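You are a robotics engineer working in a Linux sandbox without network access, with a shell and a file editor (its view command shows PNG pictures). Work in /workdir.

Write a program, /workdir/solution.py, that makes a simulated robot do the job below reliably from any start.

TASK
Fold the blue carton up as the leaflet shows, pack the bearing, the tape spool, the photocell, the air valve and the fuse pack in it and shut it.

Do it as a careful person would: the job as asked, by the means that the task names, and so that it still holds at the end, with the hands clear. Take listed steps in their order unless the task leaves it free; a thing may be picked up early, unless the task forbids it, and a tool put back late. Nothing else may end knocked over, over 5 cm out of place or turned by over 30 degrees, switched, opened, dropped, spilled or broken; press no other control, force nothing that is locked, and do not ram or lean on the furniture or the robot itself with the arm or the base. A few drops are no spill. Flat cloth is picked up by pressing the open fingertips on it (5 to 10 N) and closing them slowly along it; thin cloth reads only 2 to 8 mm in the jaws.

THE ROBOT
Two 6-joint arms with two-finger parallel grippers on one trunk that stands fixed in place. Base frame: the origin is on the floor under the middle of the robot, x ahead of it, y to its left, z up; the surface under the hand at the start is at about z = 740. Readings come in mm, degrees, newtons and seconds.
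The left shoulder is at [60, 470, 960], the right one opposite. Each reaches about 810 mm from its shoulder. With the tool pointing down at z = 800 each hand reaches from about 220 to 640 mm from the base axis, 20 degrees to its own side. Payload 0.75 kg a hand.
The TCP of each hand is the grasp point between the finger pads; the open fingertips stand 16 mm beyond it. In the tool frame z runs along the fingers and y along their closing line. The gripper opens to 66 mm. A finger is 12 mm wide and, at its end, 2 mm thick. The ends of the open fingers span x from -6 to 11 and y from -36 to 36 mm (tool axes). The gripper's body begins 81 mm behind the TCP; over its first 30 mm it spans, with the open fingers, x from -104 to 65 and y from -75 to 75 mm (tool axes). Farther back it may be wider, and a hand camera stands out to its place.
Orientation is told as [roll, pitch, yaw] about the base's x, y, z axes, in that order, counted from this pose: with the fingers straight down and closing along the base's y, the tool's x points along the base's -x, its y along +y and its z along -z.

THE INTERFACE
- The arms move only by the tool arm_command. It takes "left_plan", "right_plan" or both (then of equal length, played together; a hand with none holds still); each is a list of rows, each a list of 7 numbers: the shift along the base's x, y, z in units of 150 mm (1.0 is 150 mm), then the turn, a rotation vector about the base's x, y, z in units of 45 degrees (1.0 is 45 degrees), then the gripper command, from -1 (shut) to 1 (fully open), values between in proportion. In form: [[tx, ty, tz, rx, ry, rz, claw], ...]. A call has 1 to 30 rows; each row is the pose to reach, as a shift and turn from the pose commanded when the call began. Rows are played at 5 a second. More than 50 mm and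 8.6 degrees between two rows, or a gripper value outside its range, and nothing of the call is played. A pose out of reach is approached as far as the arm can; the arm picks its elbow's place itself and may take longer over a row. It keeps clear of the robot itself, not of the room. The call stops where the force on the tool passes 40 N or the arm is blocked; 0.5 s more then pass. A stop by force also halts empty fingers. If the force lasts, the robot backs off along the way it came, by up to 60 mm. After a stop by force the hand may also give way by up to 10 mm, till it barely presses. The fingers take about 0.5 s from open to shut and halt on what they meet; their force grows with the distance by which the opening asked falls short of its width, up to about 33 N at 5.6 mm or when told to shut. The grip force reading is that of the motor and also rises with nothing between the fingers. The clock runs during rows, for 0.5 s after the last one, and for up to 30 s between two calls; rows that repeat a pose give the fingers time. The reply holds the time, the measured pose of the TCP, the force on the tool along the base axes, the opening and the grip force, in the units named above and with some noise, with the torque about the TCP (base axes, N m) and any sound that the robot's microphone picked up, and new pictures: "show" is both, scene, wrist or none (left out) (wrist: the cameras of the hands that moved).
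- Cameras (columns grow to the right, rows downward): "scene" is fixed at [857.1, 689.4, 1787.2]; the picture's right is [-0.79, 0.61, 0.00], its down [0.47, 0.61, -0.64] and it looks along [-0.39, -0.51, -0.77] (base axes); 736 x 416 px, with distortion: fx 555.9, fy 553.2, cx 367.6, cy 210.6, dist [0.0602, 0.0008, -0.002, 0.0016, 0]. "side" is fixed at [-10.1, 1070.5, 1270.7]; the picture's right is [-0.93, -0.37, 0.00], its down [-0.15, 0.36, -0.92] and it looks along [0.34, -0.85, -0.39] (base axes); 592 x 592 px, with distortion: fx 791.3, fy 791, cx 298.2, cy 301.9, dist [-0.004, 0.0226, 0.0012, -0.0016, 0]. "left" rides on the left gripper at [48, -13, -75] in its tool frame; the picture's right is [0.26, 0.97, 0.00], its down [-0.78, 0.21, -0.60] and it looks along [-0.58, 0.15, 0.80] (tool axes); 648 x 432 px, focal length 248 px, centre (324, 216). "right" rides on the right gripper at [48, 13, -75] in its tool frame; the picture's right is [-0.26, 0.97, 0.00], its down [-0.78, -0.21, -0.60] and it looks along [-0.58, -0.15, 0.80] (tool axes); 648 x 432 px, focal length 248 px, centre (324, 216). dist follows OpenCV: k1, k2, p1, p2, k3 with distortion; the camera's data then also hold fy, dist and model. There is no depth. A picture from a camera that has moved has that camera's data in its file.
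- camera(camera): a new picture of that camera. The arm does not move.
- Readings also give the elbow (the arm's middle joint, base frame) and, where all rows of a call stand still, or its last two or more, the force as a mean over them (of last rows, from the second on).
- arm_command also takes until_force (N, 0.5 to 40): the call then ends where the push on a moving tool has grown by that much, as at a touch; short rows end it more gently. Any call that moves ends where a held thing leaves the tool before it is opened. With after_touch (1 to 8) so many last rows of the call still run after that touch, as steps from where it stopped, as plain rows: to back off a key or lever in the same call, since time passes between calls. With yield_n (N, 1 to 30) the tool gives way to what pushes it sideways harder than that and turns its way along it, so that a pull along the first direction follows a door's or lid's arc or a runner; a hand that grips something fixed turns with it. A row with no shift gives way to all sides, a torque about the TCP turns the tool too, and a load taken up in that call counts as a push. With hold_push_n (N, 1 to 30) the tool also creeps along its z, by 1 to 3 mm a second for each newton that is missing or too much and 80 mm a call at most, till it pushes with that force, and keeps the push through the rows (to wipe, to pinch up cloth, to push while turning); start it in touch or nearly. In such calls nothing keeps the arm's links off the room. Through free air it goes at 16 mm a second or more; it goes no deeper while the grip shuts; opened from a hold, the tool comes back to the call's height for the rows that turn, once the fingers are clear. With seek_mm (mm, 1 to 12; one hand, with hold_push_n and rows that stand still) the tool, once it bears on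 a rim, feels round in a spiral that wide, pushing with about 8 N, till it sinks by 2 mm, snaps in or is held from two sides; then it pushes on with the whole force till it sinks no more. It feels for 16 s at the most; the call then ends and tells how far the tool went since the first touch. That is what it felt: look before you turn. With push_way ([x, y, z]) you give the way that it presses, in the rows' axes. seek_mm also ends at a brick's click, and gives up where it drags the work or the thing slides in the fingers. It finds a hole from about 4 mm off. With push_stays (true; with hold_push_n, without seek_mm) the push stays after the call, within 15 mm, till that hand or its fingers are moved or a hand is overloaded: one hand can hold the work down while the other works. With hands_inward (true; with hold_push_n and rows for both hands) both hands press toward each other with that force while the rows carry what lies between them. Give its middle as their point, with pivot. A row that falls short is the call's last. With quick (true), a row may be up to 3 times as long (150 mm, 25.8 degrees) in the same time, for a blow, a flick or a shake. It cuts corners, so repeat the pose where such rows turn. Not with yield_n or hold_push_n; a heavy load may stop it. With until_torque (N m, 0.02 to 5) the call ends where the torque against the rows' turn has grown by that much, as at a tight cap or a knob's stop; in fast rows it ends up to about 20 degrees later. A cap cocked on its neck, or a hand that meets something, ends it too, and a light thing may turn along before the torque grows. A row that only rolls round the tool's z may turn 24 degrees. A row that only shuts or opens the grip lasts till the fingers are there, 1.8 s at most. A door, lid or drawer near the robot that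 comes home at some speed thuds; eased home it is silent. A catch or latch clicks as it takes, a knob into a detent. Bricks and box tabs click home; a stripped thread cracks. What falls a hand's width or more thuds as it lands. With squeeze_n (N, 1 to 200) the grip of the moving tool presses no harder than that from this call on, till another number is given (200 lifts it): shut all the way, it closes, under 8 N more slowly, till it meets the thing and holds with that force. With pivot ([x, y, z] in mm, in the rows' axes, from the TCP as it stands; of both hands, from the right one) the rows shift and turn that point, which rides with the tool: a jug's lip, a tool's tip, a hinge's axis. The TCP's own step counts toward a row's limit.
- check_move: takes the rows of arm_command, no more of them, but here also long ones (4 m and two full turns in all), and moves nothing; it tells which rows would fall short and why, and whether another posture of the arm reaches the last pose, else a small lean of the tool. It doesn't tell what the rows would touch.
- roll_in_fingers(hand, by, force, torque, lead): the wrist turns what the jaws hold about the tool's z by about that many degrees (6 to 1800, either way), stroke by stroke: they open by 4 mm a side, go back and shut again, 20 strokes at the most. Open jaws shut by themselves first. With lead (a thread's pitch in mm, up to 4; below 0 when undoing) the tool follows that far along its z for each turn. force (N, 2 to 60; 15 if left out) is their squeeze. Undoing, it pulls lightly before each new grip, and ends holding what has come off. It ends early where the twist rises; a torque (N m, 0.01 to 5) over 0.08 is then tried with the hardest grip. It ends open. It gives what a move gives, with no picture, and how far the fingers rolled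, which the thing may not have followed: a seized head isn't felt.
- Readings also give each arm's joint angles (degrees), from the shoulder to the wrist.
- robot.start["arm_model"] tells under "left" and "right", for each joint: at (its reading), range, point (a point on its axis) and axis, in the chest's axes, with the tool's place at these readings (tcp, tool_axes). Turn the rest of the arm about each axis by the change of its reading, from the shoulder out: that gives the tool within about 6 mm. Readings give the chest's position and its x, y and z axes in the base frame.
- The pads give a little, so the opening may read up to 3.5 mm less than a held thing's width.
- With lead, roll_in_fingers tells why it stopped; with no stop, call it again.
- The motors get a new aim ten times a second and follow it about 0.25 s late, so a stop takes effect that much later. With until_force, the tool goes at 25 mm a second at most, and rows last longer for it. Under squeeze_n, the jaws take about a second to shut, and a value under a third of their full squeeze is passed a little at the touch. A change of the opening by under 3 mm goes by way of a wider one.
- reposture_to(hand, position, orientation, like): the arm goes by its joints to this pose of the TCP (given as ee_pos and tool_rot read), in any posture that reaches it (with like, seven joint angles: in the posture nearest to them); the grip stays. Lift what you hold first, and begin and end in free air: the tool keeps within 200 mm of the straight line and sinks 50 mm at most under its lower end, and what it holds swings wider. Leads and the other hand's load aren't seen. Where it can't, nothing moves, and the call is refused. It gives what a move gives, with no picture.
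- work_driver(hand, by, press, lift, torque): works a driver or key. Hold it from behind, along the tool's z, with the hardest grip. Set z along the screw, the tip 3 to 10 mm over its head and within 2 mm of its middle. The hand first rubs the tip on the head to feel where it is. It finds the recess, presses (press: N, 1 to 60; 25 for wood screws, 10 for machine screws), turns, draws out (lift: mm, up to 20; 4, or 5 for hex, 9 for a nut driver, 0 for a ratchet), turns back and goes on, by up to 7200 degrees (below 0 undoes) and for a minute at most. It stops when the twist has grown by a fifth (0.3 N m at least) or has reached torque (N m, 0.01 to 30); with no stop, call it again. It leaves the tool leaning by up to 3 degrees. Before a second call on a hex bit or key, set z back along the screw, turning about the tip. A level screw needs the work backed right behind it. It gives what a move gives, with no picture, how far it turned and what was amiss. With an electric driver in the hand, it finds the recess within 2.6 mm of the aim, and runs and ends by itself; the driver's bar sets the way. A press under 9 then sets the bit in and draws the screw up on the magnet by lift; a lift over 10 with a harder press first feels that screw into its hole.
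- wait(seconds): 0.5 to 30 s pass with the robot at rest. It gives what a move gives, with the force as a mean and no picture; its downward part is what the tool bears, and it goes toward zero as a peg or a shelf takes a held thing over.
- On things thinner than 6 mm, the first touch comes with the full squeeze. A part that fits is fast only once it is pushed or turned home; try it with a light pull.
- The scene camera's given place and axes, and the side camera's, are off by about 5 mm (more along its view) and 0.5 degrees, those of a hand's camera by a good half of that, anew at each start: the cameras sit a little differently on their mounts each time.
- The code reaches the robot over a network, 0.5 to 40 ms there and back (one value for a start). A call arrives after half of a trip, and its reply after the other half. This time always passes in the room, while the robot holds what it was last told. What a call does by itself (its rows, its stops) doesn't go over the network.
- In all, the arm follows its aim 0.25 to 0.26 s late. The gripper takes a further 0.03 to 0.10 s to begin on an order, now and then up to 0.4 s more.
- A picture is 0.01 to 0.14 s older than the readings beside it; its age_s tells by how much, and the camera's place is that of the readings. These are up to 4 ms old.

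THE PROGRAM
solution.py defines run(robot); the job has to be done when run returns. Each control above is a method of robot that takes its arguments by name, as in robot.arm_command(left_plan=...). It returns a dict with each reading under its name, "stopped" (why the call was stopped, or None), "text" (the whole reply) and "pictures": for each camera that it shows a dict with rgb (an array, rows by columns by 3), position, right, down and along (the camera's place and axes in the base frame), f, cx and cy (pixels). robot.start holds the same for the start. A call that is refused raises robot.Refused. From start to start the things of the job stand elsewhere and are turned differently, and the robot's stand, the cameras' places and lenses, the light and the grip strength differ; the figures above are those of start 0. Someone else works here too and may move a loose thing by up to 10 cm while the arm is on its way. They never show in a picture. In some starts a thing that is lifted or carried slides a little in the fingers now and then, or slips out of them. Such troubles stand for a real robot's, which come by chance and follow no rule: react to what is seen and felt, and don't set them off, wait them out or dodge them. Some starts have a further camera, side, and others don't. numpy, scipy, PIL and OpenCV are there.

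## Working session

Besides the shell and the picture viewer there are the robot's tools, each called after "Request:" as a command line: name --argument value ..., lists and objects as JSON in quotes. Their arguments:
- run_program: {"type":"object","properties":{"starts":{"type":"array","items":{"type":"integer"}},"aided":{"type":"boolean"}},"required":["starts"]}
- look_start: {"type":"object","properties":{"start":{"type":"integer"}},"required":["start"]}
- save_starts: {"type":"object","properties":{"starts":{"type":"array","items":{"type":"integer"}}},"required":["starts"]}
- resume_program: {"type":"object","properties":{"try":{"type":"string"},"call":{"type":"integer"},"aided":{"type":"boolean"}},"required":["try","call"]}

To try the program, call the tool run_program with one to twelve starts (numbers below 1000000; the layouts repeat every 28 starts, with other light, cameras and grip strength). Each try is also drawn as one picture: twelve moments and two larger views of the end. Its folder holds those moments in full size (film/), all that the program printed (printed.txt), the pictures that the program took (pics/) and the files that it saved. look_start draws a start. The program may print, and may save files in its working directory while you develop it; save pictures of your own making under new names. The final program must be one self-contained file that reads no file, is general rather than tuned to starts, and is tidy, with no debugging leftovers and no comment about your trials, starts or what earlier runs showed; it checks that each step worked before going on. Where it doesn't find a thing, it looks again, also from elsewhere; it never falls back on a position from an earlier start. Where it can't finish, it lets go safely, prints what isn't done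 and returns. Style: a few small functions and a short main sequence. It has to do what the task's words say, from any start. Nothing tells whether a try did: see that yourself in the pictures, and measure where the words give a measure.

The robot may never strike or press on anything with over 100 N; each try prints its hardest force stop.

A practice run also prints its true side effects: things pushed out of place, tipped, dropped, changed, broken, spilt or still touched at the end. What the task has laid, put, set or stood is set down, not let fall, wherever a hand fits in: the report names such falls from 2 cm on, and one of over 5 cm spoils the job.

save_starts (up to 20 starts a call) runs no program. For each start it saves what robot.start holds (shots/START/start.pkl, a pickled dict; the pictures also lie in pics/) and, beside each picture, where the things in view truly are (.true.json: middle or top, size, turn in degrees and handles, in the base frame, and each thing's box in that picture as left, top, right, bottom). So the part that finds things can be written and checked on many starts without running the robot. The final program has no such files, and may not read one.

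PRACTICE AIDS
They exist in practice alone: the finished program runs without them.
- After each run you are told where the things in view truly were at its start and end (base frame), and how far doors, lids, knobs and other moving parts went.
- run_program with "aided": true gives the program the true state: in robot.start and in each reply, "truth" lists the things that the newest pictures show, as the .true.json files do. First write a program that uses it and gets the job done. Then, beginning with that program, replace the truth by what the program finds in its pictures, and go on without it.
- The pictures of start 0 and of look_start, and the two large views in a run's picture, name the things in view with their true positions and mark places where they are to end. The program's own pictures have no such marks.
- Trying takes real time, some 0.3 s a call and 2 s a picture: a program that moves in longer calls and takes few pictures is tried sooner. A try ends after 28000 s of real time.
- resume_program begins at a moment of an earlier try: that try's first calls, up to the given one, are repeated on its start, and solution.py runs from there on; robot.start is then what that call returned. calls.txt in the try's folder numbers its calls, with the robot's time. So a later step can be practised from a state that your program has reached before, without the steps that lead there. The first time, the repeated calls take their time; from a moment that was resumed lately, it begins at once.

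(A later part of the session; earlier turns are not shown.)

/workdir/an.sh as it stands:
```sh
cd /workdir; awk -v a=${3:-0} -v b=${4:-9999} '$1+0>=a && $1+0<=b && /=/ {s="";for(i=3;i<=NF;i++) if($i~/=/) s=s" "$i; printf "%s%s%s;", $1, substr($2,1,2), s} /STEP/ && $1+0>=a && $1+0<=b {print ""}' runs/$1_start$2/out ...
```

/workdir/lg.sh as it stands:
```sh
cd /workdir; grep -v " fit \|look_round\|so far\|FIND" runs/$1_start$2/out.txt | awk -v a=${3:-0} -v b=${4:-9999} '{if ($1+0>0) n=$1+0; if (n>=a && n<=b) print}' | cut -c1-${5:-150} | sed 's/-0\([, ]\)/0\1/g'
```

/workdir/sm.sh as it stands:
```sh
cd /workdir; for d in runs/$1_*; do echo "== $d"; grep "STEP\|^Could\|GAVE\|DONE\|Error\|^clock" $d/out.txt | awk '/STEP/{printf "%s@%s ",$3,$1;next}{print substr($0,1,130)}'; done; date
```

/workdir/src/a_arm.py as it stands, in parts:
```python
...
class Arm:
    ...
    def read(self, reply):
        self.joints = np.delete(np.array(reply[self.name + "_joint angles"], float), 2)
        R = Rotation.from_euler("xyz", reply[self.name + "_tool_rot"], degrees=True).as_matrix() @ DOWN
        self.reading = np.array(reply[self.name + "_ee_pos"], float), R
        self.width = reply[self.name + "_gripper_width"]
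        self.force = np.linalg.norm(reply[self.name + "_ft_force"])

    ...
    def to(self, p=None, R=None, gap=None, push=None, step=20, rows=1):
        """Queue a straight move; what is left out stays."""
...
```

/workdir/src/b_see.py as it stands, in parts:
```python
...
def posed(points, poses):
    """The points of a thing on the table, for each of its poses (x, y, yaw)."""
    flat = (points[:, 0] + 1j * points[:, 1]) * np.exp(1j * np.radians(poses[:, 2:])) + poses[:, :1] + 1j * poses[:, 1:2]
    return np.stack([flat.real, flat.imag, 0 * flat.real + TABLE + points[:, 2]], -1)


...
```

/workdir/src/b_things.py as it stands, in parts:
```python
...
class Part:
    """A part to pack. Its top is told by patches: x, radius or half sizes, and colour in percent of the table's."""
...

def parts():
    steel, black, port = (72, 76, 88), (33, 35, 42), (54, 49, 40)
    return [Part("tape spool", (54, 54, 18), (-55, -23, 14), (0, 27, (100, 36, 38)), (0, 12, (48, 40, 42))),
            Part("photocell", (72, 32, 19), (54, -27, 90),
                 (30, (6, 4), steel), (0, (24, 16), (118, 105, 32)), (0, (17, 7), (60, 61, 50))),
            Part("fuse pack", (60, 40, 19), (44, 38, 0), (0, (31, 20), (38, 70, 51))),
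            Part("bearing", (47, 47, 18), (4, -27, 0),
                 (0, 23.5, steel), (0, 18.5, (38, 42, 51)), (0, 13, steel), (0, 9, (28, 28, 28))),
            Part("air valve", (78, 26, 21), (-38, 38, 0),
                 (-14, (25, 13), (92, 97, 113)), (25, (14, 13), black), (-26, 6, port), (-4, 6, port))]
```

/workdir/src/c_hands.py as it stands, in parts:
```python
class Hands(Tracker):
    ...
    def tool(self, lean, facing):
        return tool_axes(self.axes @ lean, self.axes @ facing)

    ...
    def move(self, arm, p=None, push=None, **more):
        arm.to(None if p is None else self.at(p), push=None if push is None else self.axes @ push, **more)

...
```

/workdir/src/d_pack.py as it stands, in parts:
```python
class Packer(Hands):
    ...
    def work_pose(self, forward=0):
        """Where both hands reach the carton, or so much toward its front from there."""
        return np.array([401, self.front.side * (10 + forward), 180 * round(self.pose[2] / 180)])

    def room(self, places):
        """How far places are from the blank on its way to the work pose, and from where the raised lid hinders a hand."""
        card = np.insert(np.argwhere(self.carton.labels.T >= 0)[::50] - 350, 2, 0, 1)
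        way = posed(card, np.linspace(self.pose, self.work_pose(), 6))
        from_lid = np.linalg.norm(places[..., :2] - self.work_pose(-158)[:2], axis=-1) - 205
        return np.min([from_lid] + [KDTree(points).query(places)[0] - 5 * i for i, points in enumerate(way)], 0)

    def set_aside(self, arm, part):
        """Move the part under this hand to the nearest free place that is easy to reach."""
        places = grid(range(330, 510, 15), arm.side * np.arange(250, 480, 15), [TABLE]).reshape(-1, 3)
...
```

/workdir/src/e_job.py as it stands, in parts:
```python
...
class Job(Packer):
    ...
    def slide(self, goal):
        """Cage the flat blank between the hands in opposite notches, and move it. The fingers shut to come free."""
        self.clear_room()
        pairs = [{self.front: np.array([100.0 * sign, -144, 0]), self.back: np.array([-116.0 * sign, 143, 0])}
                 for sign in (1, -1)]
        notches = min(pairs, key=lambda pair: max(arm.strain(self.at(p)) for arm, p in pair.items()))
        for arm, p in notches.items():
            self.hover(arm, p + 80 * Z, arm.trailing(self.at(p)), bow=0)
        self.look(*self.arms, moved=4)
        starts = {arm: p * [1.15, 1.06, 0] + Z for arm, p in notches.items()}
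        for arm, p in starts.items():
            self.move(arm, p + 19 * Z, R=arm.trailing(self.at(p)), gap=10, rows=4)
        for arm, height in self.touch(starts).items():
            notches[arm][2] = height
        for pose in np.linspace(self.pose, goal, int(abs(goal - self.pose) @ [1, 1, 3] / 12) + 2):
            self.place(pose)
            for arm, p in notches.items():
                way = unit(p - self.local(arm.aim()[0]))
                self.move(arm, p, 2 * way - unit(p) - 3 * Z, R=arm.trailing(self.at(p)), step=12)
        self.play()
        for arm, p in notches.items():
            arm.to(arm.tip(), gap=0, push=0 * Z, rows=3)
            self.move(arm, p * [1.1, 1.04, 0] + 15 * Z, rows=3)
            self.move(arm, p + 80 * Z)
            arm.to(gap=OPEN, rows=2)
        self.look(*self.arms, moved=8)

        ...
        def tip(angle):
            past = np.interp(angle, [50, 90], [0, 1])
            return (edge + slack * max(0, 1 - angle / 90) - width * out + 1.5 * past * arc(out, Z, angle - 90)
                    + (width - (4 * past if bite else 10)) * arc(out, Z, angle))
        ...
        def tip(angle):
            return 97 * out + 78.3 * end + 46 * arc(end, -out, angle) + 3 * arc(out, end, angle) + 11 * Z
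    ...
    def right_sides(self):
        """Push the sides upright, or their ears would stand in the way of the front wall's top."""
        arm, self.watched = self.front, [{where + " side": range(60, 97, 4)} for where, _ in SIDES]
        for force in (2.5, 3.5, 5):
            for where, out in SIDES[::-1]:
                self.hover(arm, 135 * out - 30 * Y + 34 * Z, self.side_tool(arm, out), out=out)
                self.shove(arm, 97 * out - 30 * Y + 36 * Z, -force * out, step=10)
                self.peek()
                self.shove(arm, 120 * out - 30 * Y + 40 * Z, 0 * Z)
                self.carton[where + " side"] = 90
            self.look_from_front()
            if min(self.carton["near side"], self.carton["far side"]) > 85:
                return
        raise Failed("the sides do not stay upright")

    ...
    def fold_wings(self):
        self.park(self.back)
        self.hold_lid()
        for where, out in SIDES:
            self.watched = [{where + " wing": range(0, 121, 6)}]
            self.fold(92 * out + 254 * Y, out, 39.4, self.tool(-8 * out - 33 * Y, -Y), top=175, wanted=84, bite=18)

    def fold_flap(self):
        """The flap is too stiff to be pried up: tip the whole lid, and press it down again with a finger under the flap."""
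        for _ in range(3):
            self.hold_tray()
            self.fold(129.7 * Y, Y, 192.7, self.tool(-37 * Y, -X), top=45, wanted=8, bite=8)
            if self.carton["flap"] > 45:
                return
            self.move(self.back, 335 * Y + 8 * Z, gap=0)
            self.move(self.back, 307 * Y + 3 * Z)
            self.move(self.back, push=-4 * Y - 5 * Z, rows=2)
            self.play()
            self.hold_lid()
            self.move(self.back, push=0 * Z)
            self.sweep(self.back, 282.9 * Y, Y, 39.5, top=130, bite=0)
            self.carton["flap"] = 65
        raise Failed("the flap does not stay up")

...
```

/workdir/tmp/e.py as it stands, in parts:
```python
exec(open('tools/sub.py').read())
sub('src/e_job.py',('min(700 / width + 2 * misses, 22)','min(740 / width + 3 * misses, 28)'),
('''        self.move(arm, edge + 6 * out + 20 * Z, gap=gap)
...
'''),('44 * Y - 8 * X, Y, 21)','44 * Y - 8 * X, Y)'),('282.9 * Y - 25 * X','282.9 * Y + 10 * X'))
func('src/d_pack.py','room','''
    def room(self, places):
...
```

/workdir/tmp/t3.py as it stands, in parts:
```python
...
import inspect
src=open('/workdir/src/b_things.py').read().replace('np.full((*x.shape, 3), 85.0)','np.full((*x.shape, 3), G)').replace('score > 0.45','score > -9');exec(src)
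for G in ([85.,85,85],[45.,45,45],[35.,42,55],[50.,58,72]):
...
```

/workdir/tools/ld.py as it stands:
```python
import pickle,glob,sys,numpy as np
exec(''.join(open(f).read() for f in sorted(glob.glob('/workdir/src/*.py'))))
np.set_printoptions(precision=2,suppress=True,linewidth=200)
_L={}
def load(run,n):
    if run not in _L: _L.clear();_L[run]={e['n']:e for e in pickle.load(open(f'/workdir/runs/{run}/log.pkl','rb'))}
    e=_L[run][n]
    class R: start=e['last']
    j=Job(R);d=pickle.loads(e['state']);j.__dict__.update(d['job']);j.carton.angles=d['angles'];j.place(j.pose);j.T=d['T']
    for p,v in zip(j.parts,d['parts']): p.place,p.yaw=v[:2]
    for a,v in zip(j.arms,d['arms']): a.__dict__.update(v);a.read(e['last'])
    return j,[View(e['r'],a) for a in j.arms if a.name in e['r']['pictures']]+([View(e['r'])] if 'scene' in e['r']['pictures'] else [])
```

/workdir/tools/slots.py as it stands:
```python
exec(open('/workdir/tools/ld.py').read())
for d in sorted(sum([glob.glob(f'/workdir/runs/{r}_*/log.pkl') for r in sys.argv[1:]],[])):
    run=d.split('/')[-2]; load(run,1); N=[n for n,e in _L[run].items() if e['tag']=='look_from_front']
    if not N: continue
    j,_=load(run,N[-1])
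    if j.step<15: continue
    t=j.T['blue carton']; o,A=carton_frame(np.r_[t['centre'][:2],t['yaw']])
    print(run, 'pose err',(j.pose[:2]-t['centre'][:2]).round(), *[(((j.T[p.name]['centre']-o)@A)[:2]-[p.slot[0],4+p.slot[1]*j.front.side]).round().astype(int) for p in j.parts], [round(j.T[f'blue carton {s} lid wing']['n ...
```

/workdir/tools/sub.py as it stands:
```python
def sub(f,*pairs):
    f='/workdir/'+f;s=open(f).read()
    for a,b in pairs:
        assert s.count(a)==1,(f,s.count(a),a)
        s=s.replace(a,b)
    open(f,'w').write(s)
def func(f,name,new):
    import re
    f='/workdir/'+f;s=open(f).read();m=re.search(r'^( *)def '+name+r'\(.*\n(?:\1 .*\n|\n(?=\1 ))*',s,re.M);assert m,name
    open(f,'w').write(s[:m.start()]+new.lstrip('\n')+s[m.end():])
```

```bash
cd /workdir && cat > tmp/ed.py <<'EOF'
exec(open('tools/sub.py').read())
sub('src/e_job.py',
 ("self.tool(-37 * Y, -X), top=45", "self.tool(-45 * Y, -X), top=45"), ('307 * Y + 3 * Z', '305 * Y + 3 * Z'),
 ("top=175, wanted=84", "top=175, wanted=78"),
 ("for force in (2.5, 3.5, 5):", "for force, least in ((2.5, 85), (4, 80), (5, 70)):"),
 ('self.carton["far side"]) > 85:', 'self.carton["far side"]) > least:'),
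 ("""            notches[arm][2] = height
""", """            notches[arm][2] = height
            arm.to(arm.tip() + Z, push=0 * Z, rows=2)
            self.move(arm, notches[arm], rows=4)
"""),
 ("int(abs(goal - self.pose) @ [1, 1, 3] / 12) + 2):", "int(abs(goal - self.pose) @ [1, 1, 3] / 12) + 3)[1:]:"))
func('src/d_pack.py','room','''    def room(self, places):
        """How far places are from the blank on its way to the work pose, from where the raised lid hinders a hand,
        and from where a hand lies low behind the flap."""
        card = np.insert(np.argwhere(self.carton.labels.T >= 0)[::50] - 350, 2, 0, 1)
        way = posed(card, np.linspace(self.pose, self.work_pose(), 6))
        return np.min([KDTree(points).query(places)[0] - 5 * i for i, points in enumerate(way)]
                      + [np.linalg.norm(places[..., :2] - self.work_pose(-back)[:2], axis=-1) - radius
                         for back, radius in ((158, 205), (375, 28))], 0)
''')
func('src/b_things.py','parts','''def parts():
    steel, black, port = (72, 76, 88), (33, 35, 42), (54, 49, 40)
    return [Part("bearing", (47, 47, 18), (5, -27, 0),
                 (0, 23.5, steel), (0, 18.5, (38, 42, 51)), (0, 13, steel), (0, 9, (28, 28, 28))),
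            Part("tape spool", (54, 54, 18), (-54, -23, 14), (0, 27, (100, 36, 38)), (0, 12, (48, 40, 42))),
            Part("photocell", (72, 32, 19), (57, -27, 90),
                 (30, (6, 4), steel), (0, (24, 16), (118, 105, 32)), (0, (17, 7), (60, 61, 50))),
            Part("air valve", (78, 26, 21), (-39, 38, 0),
                 (-14, (25, 13), (92, 97, 113)), (25, (14, 13), black), (-26, 6, port), (-4, 6, port)),
            Part("fuse pack", (60, 40, 19), (40, 36, 0), (0, (31, 20), (38, 70, 51)))]
''')
EOF
python3 tmp/ed.py; tail -12 src/b_things.py | head -4; sh mk.sh all | tail -1;  sh mockall.sh | grep -v limit | cut -c1-260
```

```text
def parts():
    steel, black, port = (72, 76, 88), (33, 35, 42), (54, 49, 40)
  pack.carry_in right limit (16, [59, 64, 42, -23, 62, -111])
ok 520:25 523:17 534:6 536:10 537:2,3 541:15 543:22 545:5
```

Request:
run_program --starts '[138,146,148,151,154,155]' --aided true

```text
start 138: the program ran to its end; ended at 701 s after 227 calls; force stops 0; side effects: none; picture: runs/096_start138/film.png
truly, at the start (base frame, mm): blue carton middle [495.0, -214.0, 741.0], turned 22.0 degrees; bearing middle [328.0, 162.0, 749.0], turned -136.0 degrees; blue carton inside top [494.0, -212.0, 743.0], turned 22.0 degrees; tape spool middle [601.0, 71.0, 749.0], turned -102.0 degrees; photocell middle [551.0, 229.0, 749.0], turned 78.0 degrees; air valve middle [312.0, -373.0, 750.0], turned 26.0 degrees; fuse pack middle [380.0, -460.0, 749.0], turned 135.0 degrees; blue carton left front ear middle [422.0, -358.0, 741.0], turned to -0.0 degrees (shut 90.0, open 0.0); blue carton wall top middle [544.0, -338.0, 741.0], turned to -0.0 degrees (shut 90.0, open 0.0); blue carton front wall middle [534.0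, -312.0, 741.0], turned to -0.0 degrees (shut 90.0, open 0.0); blue carton inner wall middle [554.0, -363.0, 741.0], turned to 0.0 degrees (shut 90.0, open 0.0); blue carton left side middle [382.0, -258.0, 741.0], turned to 0.0 degrees (shut 90.0, open 0.0); blue carton lid flap middle [383.0, 67.0, 741.0], turned to 0.0 degrees (shut 90.0, open 0.0); blue carton lid middle [419.0, -22.0, 741.0], turned to 0.0 degrees (shut 90.0, open 0.0); blue carton left lid wing middle [315.0, -60.0, 741.0], turned to 0.0 degrees (shut 90.0, open 0.0); blue carton right front ear middle [646.0, -270.0, 741.0], turned to -0.0 degrees (shut 90.0, open 0.0)
truly, at the end (base frame, mm): blue carton middle [400.0, -86.0, 741.0], turned 0.0 degrees; bearing middle [402.0, -56.0, 752.0], turned 68.0 degrees; blue carton inside top [400.0, -84.0, 743.0], turned 0.0 degrees; tape spool middle [456.0, -60.0, 752.0], turned 27.0 degrees; photocell middle [348.0, -45.0, 752.0], turned 89.0 degrees; air valve middle [437.0, -119.0, 753.0], turned 179.0 degrees; fuse pack middle [358.0, -113.0, 752.0], turned 2.0 degrees; blue carton wall top middle [400.0, -165.0, 789.0], turned to 94.4 degrees (shut 90.0, open 0.0); blue carton front wall middle [400.0, -168.0, 766.0], turned to 89.4 degrees (shut 90.0, open 0.0); blue carton inner wall middle [400.0, -161.0, 765.0], turned to 84.7 degrees (shut 90.0, open 0.0); blue carton lid flap middle [400.0, -156.0, 767.0], turned to 86.0 degrees (shut 90.0, open 0.0); blue carton left front ear middle [332.0, -164.0, 766.0], turned to 89.6 degrees (shut 90.0, open 0.0); blue carton right front ear middle [467.0, -165.0, 766.0], turned to 89.6 degrees (shut 90.0, open 0.0); blue carton lid middle [400.0, -79.0, 788.0], turned to 93.6 degrees (shut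 90.0, open 0.0); blue carton left side middle [304.0, -85.0, 766.0], turned to 89.8 degrees (shut 90.0, open 0.0); blue carton left lid wing middle [308.0, -81.0, 770.0], turned to 89.6 degrees (shut 90.0, open 0.0)
truly, parts that move: blue carton left front ear turns from 90 (shut) to 0 (open) degrees: -0 at the start, -78.8 to 169.2 on the way, 89.6 at the end; blue carton wall top turns from 90 (shut) to 0 (open) degrees: -0 at the start, -0.1 to 94.9 on the way, 94.4 at the end; blue carton front wall turns from 90 (shut) to 0 (open) degrees: -0 at the start, -0.1 to 90.5 on the way, 89.4 at the end; blue carton inner wall turns from 90 (shut) to 0 (open) degrees: 0 at the start, 0 to 110.2 on the way, 84.7 at the end; blue carton left side turns from 90 (shut) to 0 (open) degrees: 0 at the start, 0 to 161 on the way, 89.8 at the end; blue carton lid flap turns from 90 (shut) to 0 (open) degrees: 0 at the start, -0.1 to 132.1 on the way, 86 at the end; blue carton lid turns from 90 (shut) to 0 (open) degrees: 0 at the start, -0.2 to 93.6 on the way, 93.6 at the end; blue carton left lid wing turns from 90 (shut) to 0 (open) degrees: 0 at the start, 0 to 172 on the way, 89.6 at the end

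start 146: the program ran to its end; ended at 728 s after 239 calls; force stops 1, the hardest at 40 N; side effects: none; picture: runs/096_start146/film.png
truly, at the start (base frame, mm): blue carton middle [440.0, 74.0, 741.0], turned -177.0 degrees; bearing middle [445.0, 426.0, 749.0], turned -77.0 degrees; blue carton inside top [440.0, 73.0, 743.0], turned -177.0 degrees; tape spool middle [325.0, 308.0, 749.0], turned -141.0 degrees; photocell middle [311.0, 440.0, 749.0], turned -172.0 degrees; air valve middle [408.0, -499.0, 750.0], turned -57.0 degrees; fuse pack middle [464.0, -383.0, 749.0], turned -149.0 degrees; blue carton right back ear middle [324.0, -36.0, 741.0], turned to 0.0 degrees (shut 90.0, open 0.0); blue carton right lid wing middle [339.0, -140.0, 741.0], turned to 0.0 degrees (shut 90.0, open 0.0); blue carton back wall middle [444.0, -31.0, 741.0], turned to -0.0 degrees (shut 90.0, open 0.0); blue carton lid middle [449.0, -132.0, 741.0], turned to 0.0 degrees (shut 90.0, open 0.0); blue carton right side middle [319.0, 69.0, 741.0], turned to 0.0 degrees (shut 90.0, open 0.0); blue carton right front ear middle [314.0, 176.0, 741.0], turned to -0.0 degrees (shut 90.0, open 0.0); blue carton inner wall middle [432.0, 234.0, 741.0], turned to 0.0 degrees (shut 90.0, open 0.0); blue carton wall top middle [434.0, 207.0, 741.0], turned to -0.0 degrees (shut 90.0, open 0.0); blue carton front wall middle [435.0, 180.0, 741.0], turned to -0.0 degrees (shut 90.0, open 0.0)
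truly, at the end (base frame, mm): blue carton middle [410.0, 76.0, 741.0], turned -179.0 degrees; bearing middle [412.0, 100.0, 752.0], turned 109.0 degrees; blue carton inside top [410.0, 75.0, 743.0], turned -179.0 degrees; tape spool middle [468.0, 94.0, 752.0], turned 57.0 degrees; photocell middle [356.0, 95.0, 752.0], turned -91.0 degrees; air valve middle [449.0, 37.0, 753.0], turned -180.0 degrees; fuse pack middle [370.0, 39.0, 752.0], turned 1.0 degrees; blue carton wall top middle [408.0, 155.0, 789.0], turned to 94.2 degrees (shut 90.0, open 0.0); blue carton front wall middle [408.0, 158.0, 766.0], turned to 89.4 degrees (shut 90.0, open 0.0); blue carton inner wall middle [409.0, 151.0, 765.0], turned to 85.0 degrees (shut 90.0, open 0.0); blue carton lid flap middle [409.0, 146.0, 769.0], turned to 86.6 degrees (shut 90.0, open 0.0); blue carton right front ear middle [341.0, 153.0, 766.0], turned to 89.6 degrees (shut 90.0, open 0.0); blue carton left front ear middle [476.0, 156.0, 766.0], turned to 89.6 degrees (shut 90.0, open 0.0); blue carton lid middle [410.0, 69.0, 789.0], turned to 93.0 degrees (shut 90.0, open 0.0); blue carton right lid wing middle [318.0, 70.0, 770.0], turned to 89.3 degrees (shut 90.0, open 0.0); blue carton right side middle [314.0, 74.0, 766.0], turned to 89.7 degrees (shut 90.0, open 0.0)
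truly, parts that move: blue carton right back ear turns from 90 (shut) to 0 (open) degrees: 0 at the start, -78.9 to 172 on the way, 89.4 at the end; blue carton right lid wing turns from 90 (shut) to 0 (open) degrees: 0 at the start, 0 to 172 on the way, 89.3 at the end; blue carton back wall turns from 90 (shut) to 0 (open) degrees: -0 at the start, -2.4 to 90.5 on the way, 87.5 at the end; blue carton lid turns from 90 (shut) to 0 (open) degrees: 0 at the start, -0.1 to 95 on the way, 93 at the end; blue carton right side turns from 90 (shut) to 0 (open) degrees: 0 at the start, 0 to 161.4 on the way, 89.7 at the end; blue carton right front ear turns from 90 (shut) to 0 (open) degrees: -0 at the start, -78.9 to 170.2 on the way, 89.6 at the end; blue carton inner wall turns from 90 (shut) to 0 (open) degrees: 0 at the start, 0 to 110.3 on the way, 85 at the end; blue carton wall top turns from 90 (shut) to 0 (open) degrees: -0 at the start, -0 to 94.8 on the way, 94.2 at the end

start 148: the program ran to its end; ended at 649 s after 217 calls; force stops 0; side effects: none; picture: runs/096_start148/film.png
truly, at the start (base frame, mm): blue carton middle [462.0, 4.0, 741.0], turned 167.0 degrees; bearing middle [310.0, 318.0, 749.0], turned -162.0 degrees; blue carton inside top [462.0, 3.0, 743.0], turned 167.0 degrees; tape spool middle [392.0, 268.0, 749.0], turned 166.0 degrees; photocell middle [677.0, 280.0, 749.0], turned 93.0 degrees; air valve middle [406.0, -379.0, 750.0], turned 75.0 degrees; fuse pack middle [498.0, -388.0, 749.0], turned -138.0 degrees; blue carton right lid wing middle [306.0, -174.0, 741.0], turned to 0.0 degrees (shut 90.0, open 0.0); blue carton right back ear middle [321.0, -70.0, 741.0], turned to 0.0 degrees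 (shut 90.0, open 0.0); blue carton right front ear middle [370.0, 137.0, 741.0], turned to -0.0 degrees (shut 90.0, open 0.0); blue carton lid middle [414.0, -196.0, 741.0], turned to 0.0 degrees (shut 90.0, open 0.0); blue carton right side middle [345.0, 32.0, 741.0], turned to 0.0 degrees (shut 90.0, open 0.0); blue carton back wall middle [438.0, -99.0, 741.0], turned to -0.0 degrees (shut 90.0, open 0.0); blue carton lid flap middle [392.0, -290.0, 741.0], turned to 0.0 degrees (shut 90.0, open 0.0); blue carton front wall middle [487.0, 107.0, 741.0], turned to -0.0 degrees (shut 90.0, open 0.0); blue carton wall top middle [493.0, 134.0, 741.0], turned to -0.0 degrees (shut 90.0, open 0.0)
truly, at the end (base frame, mm): blue carton middle [403.0, 76.0, 741.0], turned -179.0 degrees; bearing middle [401.0, 97.0, 752.0], turned 49.0 degrees; blue carton inside top [403.0, 75.0, 743.0], turned -179.0 degrees; tape spool middle [458.0, 93.0, 752.0], turned 3.0 degrees; photocell middle [352.0, 92.0, 752.0], turned -95.0 degrees; air valve middle [442.0, 39.0, 753.0], turned -179.0 degrees; fuse pack middle [364.0, 40.0, 752.0], turned -1.0 degrees; blue carton wall top middle [402.0, 155.0, 789.0], turned to 94.1 degrees (shut 90.0, open 0.0); blue carton front wall middle [402.0, 158.0, 766.0], turned to 89.4 degrees (shut 90.0, open 0.0); blue carton inner wall middle [402.0, 151.0, 765.0], turned to 85.1 degrees (shut 90.0, open 0.0); blue carton lid flap middle [402.0, 147.0, 763.0], turned to 84.7 degrees (shut 90.0, open 0.0); blue carton right front ear middle [335.0, 154.0, 766.0], turned to 89.6 degrees (shut 90.0, open 0.0); blue carton left front ear middle [469.0, 156.0, 765.0], turned to 89.6 degrees (shut 90.0, open 0.0); blue carton lid middle [403.0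, 69.0, 786.0], turned to 94.9 degrees (shut 90.0, open 0.0); blue carton right side middle [306.0, 76.0, 766.0], turned to 89.7 degrees (shut 90.0, open 0.0); blue carton right lid wing middle [311.0, 71.0, 768.0], turned to 89.0 degrees (shut 90.0, open 0.0)
truly, parts that move: blue carton right lid wing turns from 90 (shut) to 0 (open) degrees: 0 at the start, 0 to 172 on the way, 89 at the end; blue carton right back ear turns from 90 (shut) to 0 (open) degrees: 0 at the start, -78.6 to 172 on the way, 89.9 at the end; blue carton right front ear turns from 90 (shut) to 0 (open) degrees: -0 at the start, -78.7 to 169.4 on the way, 89.6 at the end; blue carton lid turns from 90 (shut) to 0 (open) degrees: 0 at the start, -0.2 to 95 on the way, 94.9 at the end; blue carton right side turns from 90 (shut) to 0 (open) degrees: 0 at the start, 0 to 161 on the way, 89.7 at the end; blue carton back wall turns from 90 (shut) to 0 (open) degrees: -0 at the start, -2.3 to 90.5 on the way, 87.5 at the end; blue carton lid flap turns from 90 (shut) to 0 (open) degrees: 0 at the start, 0 to 131.2 on the way, 84.7 at the end; blue carton front wall turns from 90 (shut) to 0 (open) degrees: -0 at the start, -0 to 90.5 on the way, 89.4 at the end

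start 151: the program ran to its end; ended at 965 s after 317 calls; force stops 1, the hardest at 40 N; side effects: none; picture: runs/096_start151/film.png
truly, at the start (base frame, mm): blue carton middle [322.0, 102.0, 741.0], turned 159.0 degrees; bearing middle [376.0, 365.0, 749.0], turned 50.0 degrees; blue carton inside top [321.0, 100.0, 743.0], turned 159.0 degrees; tape spool middle [430.0, 465.0, 749.0], turned -145.0 degrees; photocell middle [544.0, 362.0, 749.0], turned 88.0 degrees; air valve middle [319.0, -344.0, 750.0], turned -45.0 degrees; fuse pack middle [411.0, -239.0, 749.0], turned 127.0 degrees; blue carton left back ear middle [397.0, -40.0, 741.0], turned to 0.0 degrees (shut 90.0, open 0.0); blue carton back wall middle [284.0, 3.0, 741.0], turned to -0.0 degrees (shut 90.0, open 0.0); blue carton left lid wing middle [351.0, -133.0, 741.0], turned to 0.0 degrees (shut 90.0, open 0.0); blue carton left side middle [435.0, 59.0, 741.0], turned to 0.0 degrees (shut 90.0, open 0.0); blue carton lid middle [249.0, -91.0, 741.0], turned to -0.0 degrees (shut 90.0, open 0.0); blue carton right back ear middle [172.0, 46.0, 741.0], turned to 0.0 degrees (shut 90.0, open 0.0); blue carton right lid wing middle [144.0, -55.0, 741.0], turned to 0.0 degrees (shut 90.0, open 0.0); blue carton lid flap middle [214.0, -181.0, 741.0], turned to 0.0 degrees (shut 90.0, open 0.0); blue carton left front ear middle [473.0, 159.0, 741.0], turned to -0.0 degrees (shut 90.0, open 0.0)
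truly, at the end (base frame, mm): blue carton middle [401.0, 81.0, 741.0], turned 179.0 degrees; bearing middle [402.0, 102.0, 752.0], turned -113.0 degrees; blue carton inside top [401.0, 79.0, 743.0], turned 179.0 degrees; tape spool middle [453.0, 98.0, 752.0], turned 32.0 degrees; photocell middle [346.0, 116.0, 752.0], turned 91.0 degrees; air valve middle [437.0, 42.0, 753.0], turned 178.0 degrees; fuse pack middle [358.0, 46.0, 752.0], turned -1.0 degrees; blue carton wall top middle [402.0, 159.0, 789.0], turned to 93.3 degrees (shut 90.0, open 0.0); blue carton front wall middle [402.0, 163.0, 766.0], turned to 89.4 degrees (shut 90.0, open 0.0); blue carton inner wall middle [402.0, 156.0, 766.0], turned to 85.8 degrees (shut 90.0, open 0.0); blue carton lid flap middle [402.0, 151.0, 763.0], turned to 84.7 degrees (shut 90.0, open 0.0); blue carton right front ear middle [335.0, 160.0, 766.0], turned to 89.6 degrees (shut 90.0, open 0.0); blue carton left front ear middle [469.0, 158.0, 765.0], turned to 89.6 degrees (shut 90.0, open 0.0); blue carton lid middle [401.0, 74.0, 786.0], turned to 94.9 degrees (shut 90.0, open 0.0); blue carton right side middle [304.0, 83.0, 766.0], turned to 89.7 degrees (shut 90.0, open 0.0); blue carton right lid wing middle [309.0, 78.0, 768.0], turned to 89.8 degrees (shut 90.0, open 0.0)
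truly, parts that move: blue carton left back ear turns from 90 (shut) to 0 (open) degrees: 0 at the start, -71.3 to 168.1 on the way, 90 at the end; blue carton back wall turns from 90 (shut) to 0 (open) degrees: -0 at the start, -2.4 to 90.5 on the way, 87.6 at the end; blue carton left lid wing turns from 90 (shut) to 0 (open) degrees: 0 at the start, 0 to 172 on the way, 89.6 at the end; blue carton left side turns from 90 (shut) to 0 (open) degrees: 0 at the start, 0 to 160.2 on the way, 91.5 at the end; blue carton lid turns from 90 (shut) to 0 (open) degrees: -0 at the start, -0.2 to 94.9 on the way, 94.9 at the end; blue carton right back ear turns from 90 (shut) to 0 (open) degrees: 0 at the start, -77.1 to 172 on the way, 90.6 at the end; blue carton right lid wing turns from 90 (shut) to 0 (open) degrees: 0 at the start, 0 to 172 on the way, 89.8 at the end; blue carton lid flap turns from 90 (shut) to 0 (open) degrees: 0 at the start, 0 to 134 on the way, 84.7 at the end

start 154: the program ran to its end; ended at 668 s after 219 calls; force stops 0; side effects: none; picture: runs/096_start154/film.png
truly, at the start (base frame, mm): blue carton middle [369.0, -33.0, 741.0], turned 177.0 degrees; bearing middle [381.0, 374.0, 749.0], turned -162.0 degrees; blue carton inside top [369.0, -35.0, 743.0], turned 177.0 degrees; tape spool middle [342.0, 263.0, 749.0], turned -51.0 degrees; photocell middle [462.0, 315.0, 749.0], turned 74.0 degrees; air valve middle [354.0, -374.0, 750.0], turned 6.0 degrees; fuse pack middle [545.0, -319.0, 749.0], turned 67.0 degrees; blue carton inner wall middle [376.0, 127.0, 741.0], turned to 0.0 degrees (shut 90.0, open 0.0); blue carton wall top middle [375.0, 100.0, 741.0], turned to -0.0 degrees (shut 90.0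, open 0.0); blue carton front wall middle [373.0, 72.0, 741.0], turned to -0.0 degrees (shut 90.0, open 0.0); blue carton right front ear middle [253.0, 80.0, 741.0], turned to -0.0 degrees (shut 90.0, open 0.0); blue carton left front ear middle [494.0, 69.0, 741.0], turned to -0.0 degrees (shut 90.0, open 0.0); blue carton right back ear middle [244.0, -133.0, 741.0], turned to 0.0 degrees (shut 90.0, open 0.0); blue carton right side middle [248.0, -28.0, 741.0], turned to 0.0 degrees (shut 90.0, open 0.0); blue carton back wall middle [364.0, -139.0, 741.0], turned to -0.0 degrees (shut 90.0, open 0.0); blue carton right lid wing middle [249.0, -237.0, 741.0], turned to 0.0 degrees (shut 90.0, open 0.0)
truly, at the end (base frame, mm): blue carton middle [408.0, 74.0, 741.0], turned -178.0 degrees; bearing middle [409.0, 96.0, 752.0], turned 36.0 degrees; blue carton inside top [408.0, 72.0, 743.0], turned -178.0 degrees; tape spool middle [464.0, 94.0, 752.0], turned 153.0 degrees; photocell middle [353.0, 105.0, 752.0], turned -85.0 degrees; air valve middle [450.0, 41.0, 753.0], turned -179.0 degrees; fuse pack middle [365.0, 38.0, 752.0], turned -178.0 degrees; blue carton wall top middle [405.0, 152.0, 789.0], turned to 93.5 degrees (shut 90.0, open 0.0); blue carton front wall middle [404.0, 156.0, 766.0], turned to 89.4 degrees (shut 90.0, open 0.0); blue carton inner wall middle [405.0, 148.0, 765.0], turned to 85.6 degrees (shut 90.0, open 0.0); blue carton lid flap middle [405.0, 144.0, 763.0], turned to 84.7 degrees (shut 90.0, open 0.0); blue carton right front ear middle [337.0, 149.0, 766.0], turned to 89.6 degrees (shut 90.0, open 0.0); blue carton left front ear middle [472.0, 155.0, 766.0], turned to 89.6 degrees (shut 90.0, open 0.0); blue carton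 lid middle [408.0, 67.0, 786.0], turned to 94.9 degrees (shut 90.0, open 0.0); blue carton back wall middle [411.0, -9.0, 766.0], turned to 87.5 degrees (shut 90.0, open 0.0); blue carton right side middle [311.0, 70.0, 766.0], turned to 89.7 degrees (shut 90.0, open 0.0)
truly, parts that move: blue carton inner wall turns from 90 (shut) to 0 (open) degrees: 0 at the start, 0 to 110.4 on the way, 85.6 at the end; blue carton wall top turns from 90 (shut) to 0 (open) degrees: -0 at the start, -0.1 to 94.9 on the way, 93.5 at the end; blue carton front wall turns from 90 (shut) to 0 (open) degrees: -0 at the start, -0.1 to 90.5 on the way, 89.4 at the end; blue carton right front ear turns from 90 (shut) to 0 (open) degrees: -0 at the start, -74.3 to 170.5 on the way, 89.6 at the end; blue carton left front ear turns from 90 (shut) to 0 (open) degrees: -0 at the start, -70.6 to 166 on the way, 89.6 at the end; blue carton right back ear turns from 90 (shut) to 0 (open) degrees: 0 at the start, -74.2 to 172 on the way, 89.4 at the end; blue carton right side turns from 90 (shut) to 0 (open) degrees: 0 at the start, 0 to 159.8 on the way, 89.7 at the end; blue carton back wall turns from 90 (shut) to 0 (open) degrees: -0 at the start, -2.4 to 90.5 on the way, 87.5 at the end

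start 155: the program ran to its end; ended at 719 s after 236 calls; force stops 0; side effects: none; picture: runs/096_start155/film.png
truly, at the start (base frame, mm): blue carton middle [400.0, 68.0, 741.0], turned -179.0 degrees; bearing middle [329.0, 313.0, 749.0], turned 91.0 degrees; blue carton inside top [400.0, 67.0, 743.0], turned -179.0 degrees; tape spool middle [479.0, 408.0, 749.0], turned -31.0 degrees; photocell middle [482.0, 324.0, 749.0], turned 8.0 degrees; air valve middle [335.0, -335.0, 750.0], turned 25.0 degrees; fuse pack middle [492.0, -426.0, 749.0], turned -14.0 degrees; blue carton right back ear middle [281.0, -38.0, 741.0], turned to 0.0 degrees (shut 90.0, open 0.0); blue carton right front ear middle [279.0, 175.0, 741.0], turned to -0.0 degrees (shut 90.0, open 0.0); blue carton right lid wing middle [291.0, -142.0, 741.0], turned to 0.0 degrees (shut 90.0, open 0.0); blue carton front wall middle [399.0, 174.0, 741.0], turned to -0.0 degrees (shut 90.0, open 0.0); blue carton wall top middle [399.0, 201.0, 741.0], turned to -0.0 degrees (shut 90.0, open 0.0); blue carton right side middle [279.0, 67.0, 741.0], turned to 0.0 degrees (shut 90.0, open 0.0); blue carton inner wall middle [399.0, 228.0, 741.0], turned to 0.0 degrees (shut 90.0, open 0.0); blue carton back wall middle [401.0, -38.0, 741.0], turned to -0.0 degrees (shut 90.0, open 0.0); blue carton lid middle [402.0, -138.0, 741.0], turned to 0.0 degrees (shut 90.0, open 0.0)
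truly, at the end (base frame, mm): blue carton middle [411.0, 79.0, 741.0], turned 178.0 degrees; bearing middle [416.0, 100.0, 752.0], turned -61.0 degrees; blue carton inside top [411.0, 77.0, 743.0], turned 178.0 degrees; tape spool middle [467.0, 94.0, 752.0], turned 141.0 degrees; photocell middle [361.0, 108.0, 752.0], turned -103.0 degrees; air valve middle [445.0, 39.0, 753.0], turned 177.0 degrees; fuse pack middle [366.0, 46.0, 752.0], turned 179.0 degrees; blue carton wall top middle [414.0, 157.0, 789.0], turned to 94.2 degrees (shut 90.0, open 0.0); blue carton front wall middle [414.0, 160.0, 766.0], turned to 89.4 degrees (shut 90.0, open 0.0); blue carton inner wall middle [414.0, 153.0, 765.0], turned to 85.0 degrees (shut 90.0, open 0.0); blue carton lid flap middle [413.0, 149.0, 764.0], turned to 85.1 degrees (shut 90.0, open 0.0); blue carton right front ear middle [346.0, 159.0, 766.0], turned to 89.6 degrees (shut 90.0, open 0.0); blue carton left front ear middle [481.0, 155.0, 766.0], turned to 89.6 degrees (shut 90.0, open 0.0); blue carton lid middle [411.0, 72.0, 787.0], turned to 94.6 degrees (shut 90.0, open 0.0); blue carton right side middle [314.0, 82.0, 766.0], turned to 89.8 degrees (shut 90.0, open 0.0); blue carton right lid wing middle [319.0, 77.0, 768.0], turned to 89.5 degrees (shut 90.0, open 0.0)
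truly, parts that move: blue carton right back ear turns from 90 (shut) to 0 (open) degrees: 0 at the start, -78.8 to 172 on the way, 90 at the end; blue carton right front ear turns from 90 (shut) to 0 (open) degrees: -0 at the start, -78.9 to 169.5 on the way, 89.6 at the end; blue carton right lid wing turns from 90 (shut) to 0 (open) degrees: 0 at the start, 0 to 172 on the way, 89.5 at the end; blue carton front wall turns from 90 (shut) to 0 (open) degrees: -0 at the start, -0 to 90.4 on the way, 89.4 at the end; blue carton wall top turns from 90 (shut) to 0 (open) degrees: -0 at the start, -0.1 to 94.9 on the way, 94.2 at the end; blue carton right side turns from 90 (shut) to 0 (open) degrees: 0 at the start, 0 to 161.4 on the way, 89.8 at the end; blue carton inner wall turns from 90 (shut) to 0 (open) degrees: 0 at the start, 0 to 110.4 on the way, 85 at the end; blue carton back wall turns from 90 (shut) to 0 (open) degrees: -0 at the start, -2.4 to 90.5 on the way, 88.4 at the end
```

```bash
cd /workdir && sh sm.sh 096; python3 tools/slots.py 096
```

```text
== runs/096_start138
0@0 1@27 2@32 3@71 4@77 5@87 6@104 7@107 8@127 9@144 10@149 11@162 12@175 13@188 14@200 15@213 DONE
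clock 701.2
== runs/096_start146
0@0 1@8 2@12 Could not fold the sides up: stopped in row 8 (left hand): the force on the tool passed its limit at 40 N (the readings are from a
3@79 4@85 5@95 6@116 7@119 8@139 9@156 10@161 11@173 12@185 13@197 14@211 15@224 DONE
clock 728.2
== runs/096_start148
0@0 1@21 2@25 3@59 4@67 5@78 6@95 7@98 8@118 9@135 10@140 11@152 12@164 13@177 14@190 15@203 DONE
clock 649.1
== runs/096_start151
0@0 1@20 2@24 Could not fold the sides up: stopped in row 10 (right hand): the force on the tool passed its limit at 40 N (the readings are from
Could not fold the sides up: the far side does not stay up
3@137 4@143 5@152 6@173 7@176 Could not fold the lid's wings: the carton is not as it was expected
8@218 9@235 10@240 11@252 12@265 13@277 14@290 15@303 DONE
clock 965.0
== runs/096_start154
0@0 1@21 2@25 3@59 4@65 5@76 6@97 7@100 8@120 9@137 10@142 11@154 12@166 13@179 14@192 15@205 DONE
clock 668.0
== runs/096_start155
0@0 1@16 2@20 Could not fold the sides up: beyond a joint's range
3@72 4@78 5@89 6@110 7@113 8@137 9@154 10@159 11@171 12@184 13@196 14@209 15@222 DONE
clock 718.7
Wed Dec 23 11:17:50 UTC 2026
096_start138 pose err [1. 1.] [-7 -1] [-2 -1] [-4 10] [2 2] [3 5] [90, 90]
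096_start146 pose err [-6.  4.] [-8 -1] [-5  2] [-3  2] [ 1 -2] [ 1 -3] [90, 90]
096_start148 pose err [ 2. -2.] [-2  2] [-1  3] [-5  7] [ 0 -5] [ 0 -5] [90, 90]
096_start151 pose err [ 7. -2.] [-6  1] [2 1] [ -2 -11] [ 2 -4] [ 2 -5] [90, 90]
096_start154 pose err [1. 0.] [-8  1] [-4  2] [ -5 -11] [-2 -7] [ 4 -6] [90, 90]
096_start155 pose err [ 1. -3.] [-10   1] [-2  2] [-6 -6] [ 4 -3] [ 4 -6] [90, 89]
```

```bash
cd /workdir && sh lg.sh 096 155 36 44 130 | grep -v let_go; echo; sh an.sh 096 151 24 136 | sed 's/ [rl][bf]e=-*[0-9]*//g'; sh lg.sh 096 151 41 50 130| grep -v let_go;  sh lg.sh 096 151 60 80 120; echo; sh lg.sh 096 151 184 198 130 | grep "FIT\|Could"; sh lg.sh 096 146 33 44 130 | grep -v let_go
```

```text
36 sweep r 54,41,18 e -4,1,-6 F 6,-4,19 w30/1 rbe=-78 rfe=-78
37 sweep r 54,41,18 e -4,1,-6 F 4,-7,22 w30/3 rs=161
38 fold r 150,40,72 e -1,0,0 F 4,7,0 w66/0 l -5,10,3 e -1,2,-1 F 3,-3,18 w0/24 rs=93 rbe=-41 rfe=-41
38 FIT r ok (202, 197) pose 408,9,183 err -1,-3,-1 wob 0,0,0 ns 93/93 nfe -41/-41 nbe -29/-41
39 fold r -149,41,71 e 2,1,-1 F 13,7,2 w66/0
39 FIT r ok (115, 94) pose 408,10,183 err -1,-2,-1 wob 0,0,0 fs 29/0 ffe -10/0 fbe -0/0
Could not fold the sides up: beyond a joint's range

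35sw rs=7;39sw rs=89;40fo rs=43;42sw rs=143;43sw rs=148;44sw rs=152;45sw rs=158;46sw rs=160;47sw;48sw;49fo rs=92;71sw ls=14;76sw ls=137;77sw ls=142;78sw ls=145;79sw ls=148;80sw ls=154;81sw ls=160;83fo ls=90;85sw ls=148;86sw ls=153;87sw ls=156;88sw ls=159;89fo ls=90;91sw ls=149;92sw ls=152;93sw ls=157;94sw ls=159;95fo ls=91;97sw ls=149;98sw ls=154;99sw ls=157;100sw ls=159;101fo ls=92;103sw ls=148;104sw ls=152;105sw ls=158;106sw ls=159;107fo ls=91;109sw ls=150;110sw ls=155;111sw ls=158;112sw;113fo ls=91;115sw ls=150;116sw ls=153;117sw ls=158;118sw;119sw ls=160;124lo;125lo;132pu rs=90;136fo ls=95;
41 touch r 150,40,1 e -1,0,0 F 2,4,13 w66/0 l -6,10,5 e -2,2,1 F -2,2,19 w0/25
42 sweep r 65,39,27 e 1,-1,4 F 9,9,15 w30/2 l -6,10,5 e -2,2,1 F 1,0,18 w0/26 rs=143 rbe=-15 rfe=-15
43 sweep r 63,39,25 e -1,-1,2 F 9,7,17 w30/1 rs=148 rbe=-30 rfe=-30
44 sweep r 61,39,22 e -2,-1,-1 F 6,2,14 w30/1 rs=152 rbe=-48 rfe=-48
45 sweep r 59,39,18 e -4,-1,-5 F 2,-6,11 w30/1 rs=158 rbe=-68 rfe=-68
46 sweep r 59,39,17 e -5,-1,-6 F 2,-7,14 w30/1 rs=160 rbe=-74 rfe=-74
47 sweep r 59,39,17 e -5,-1,-6 F 2,-8,16 w30/0 rbe=-76 rfe=-76
48 sweep r 59,40,17 e -5,0,-6 F 5,-7,17 w30/1 rbe=-77 rfe=-77
49 fold r 150,39,73 e 0,-1,1 F 4,6,2 w66/0 l -6,10,5 e -2,3,1 F -2,0,18 w0/26 rs=92 rbe=-40 rfe=-40
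49 FIT r ok (98, 97) pose 408,6,182 err 6,-2,0 wob 0,0,0 ns 92/92 nfe -40/-40 nbe -3/-40
50 fold r -151,40,72 e 0,0,0 F 14,7,1 w66/0
50 FIT r ok (77, 56) pose 408,6,182 err 6,-2,0 wob 0,0,0 fs 30/0 ffe -10/0 fbe -0/0
64 hold_base r -1,330,131 e -1,0,1 F -1,0,3 w66/0
65 hold l -10,9,45 e 0,-1,0 F 4,-4,3 w0/25
66 hold l -10,10,4 e 0,0,0 F 3,-5,22 w0/25
67 fold r 151,39,72 e 0,-1,0 F 1,2,3 w66/0 [403, 6, 741, -179, 0]
67 FIT r ok (93, 90) pose 409,4,181 err 6,-2,0 wob 0,0,0 ns 92/92 nfe -40/-39 nbe -18/-39
68 fold r -150,40,72 e 1,0,0 F 11,6,2 w66/0
68 FIT r ok (76, 59) pose 409,3,181 err 6,-3,0 wob 0,0,0 fs 30/0 ffe -10/0 fbe -0/0
69 touch r -150,40,1 e 1,0,0 F -1,1,11 w64/0 l -9,9,4 e -1,1,0 F 2,-5,20 w0/26
70 sweep r -142,39,1 e 2,-1,0 F -10,4,-1 w66/2 l -10,10,4 e -2,2,0 F 7,1,18 w0/26
71 sweep r -49,38,16 e 9,-2,-6 F -5,-4,-1 w30/0 l -9,11,4 e -1,2,0 F -1,1,19 w0/26 [399, 5, 741, 179, 0] ls=14
72 sweep r -44,37,12 e 14,-3,-11 F -2,0,3 w30/0
73 fold r -150,39,71 e 1,-1,-1 F 10,6,1 w66/0 l -9,11,4 e -1,2,0 F 1,-2,19 w0/25
73 FIT r ok (58, 48) pose 408,3,180 err 9,-2,1 wob 0,0,0 fs 19/14 ffe -3/0 fbe 0/0
74 touch r -149,39,1 e 1,-1,0 F 13,9,12 w65/0 l -11,11,4 e -1,2,0 F 1,0,18 w0/26
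75 sweep r -138,36,1 e 7,-4,0 F -14,0,0 w66/0 l -11,11,4 e -1,2,0 F 11,-1,18 w0/26
76 sweep r -65,39,29 e -7,-1,6 F -8,-3,4 w31/1 l -11,11,4 e -1,3,0 F 5,-2,18 w0/26 [399, 4, 741, 179, 0] ls=137 lbe=-5 l
77 sweep r -63,40,27 e -5,0,4 F -8,-3,10 w31/3 ls=142 lbe=-14 lfe=-14
78 sweep r -63,43,24 e -5,3,1 F -11,-3,13 w31/4 ls=145 lbe=-22 lfe=-22
79 sweep r -62,43,22 e -4,3,-1 F -11,-3,15 w31/4 ls=148 lbe=-30 lfe=-30
80 sweep r -60,43,19 e -2,3,-4 F -8,-3,16 w32/5 [398, 4, 741, 179, 0] ls=154 lbe=-51 lfe=-51

187 FIT r ok (146, 142) pose 396,71,184 err 8,-5,-1 wob 0,0,0 nw 33/34
191 FIT r ok (165, 162) pose 391,71,185 err 8,-4,-1 wob 0,0,0 nw 91/90
192 FIT r ok (105, 98) pose 389,71,185 err 6,-4,-1 wob 0,0,0 fw 0/0
196 FIT r ok (90, 88) pose 392,71,183 err 6,-4,0 wob 0,0,0 fw 3/11
33 spot r -23,387,71 e -1,1,1 F 6,1,2 w66/0
34 lower r -27,388,13 e -4,1,3 F -1,-1,3 w58/0
35 pick r -26,388,5 e -3,1,2 F -1,0,8 w39/26
36 put r -41,408,48 e 2,-1,0 F 7,0,2 w39/25
37 lower r -46,409,12 e -1,0,2 F 0,-1,3 w39/25
38 set_aside r -45,410,78 e 1,1,-1 F 0,1,-4 w66/0
39 slide r 116,143,80 e 0,0,0 F 5,6,1 w66/0 l -101,-144,79 e -1,0,-1 F 9,-6,0 w66/0
39 FIT l ok (92, 91) pose 408,4,184 err -6,2,0 wob 0,0,0 ns 18/0 nfe -6/0 nbe -6/0
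40 touch r 134,149,1 e 1,-2,0 F 2,2,7 w9/0 l -119,-152,2 e -4,0,1 F 1,-2,11 w10/0
41 slide r 115,141,1 e -1,-2,0 F -2,1,4 w9/0 l -104,-149,2 e -4,-5,0 F 6,-6,5 w9/0
42 slide r 118,142,79 e 2,-1,-1 F -2,-2,-4 w66/0 l -98,-143,82 e 2,1,0 F -4,3,-4 w66/0 [406, 9, 742, 180, 0]
42 FIT l ok (86, 83) pose 400,11,180 err -6,2,0 wob 0,0,0 ns 6/0 nfe 0/0 nbe -6/-0
43 hold_base r -1,329,131 e -1,-1,1 F -2,-1,2 w66/0
44 hold l -10,10,44 e 0,0,-1 F 5,-5,3 w0/18
```

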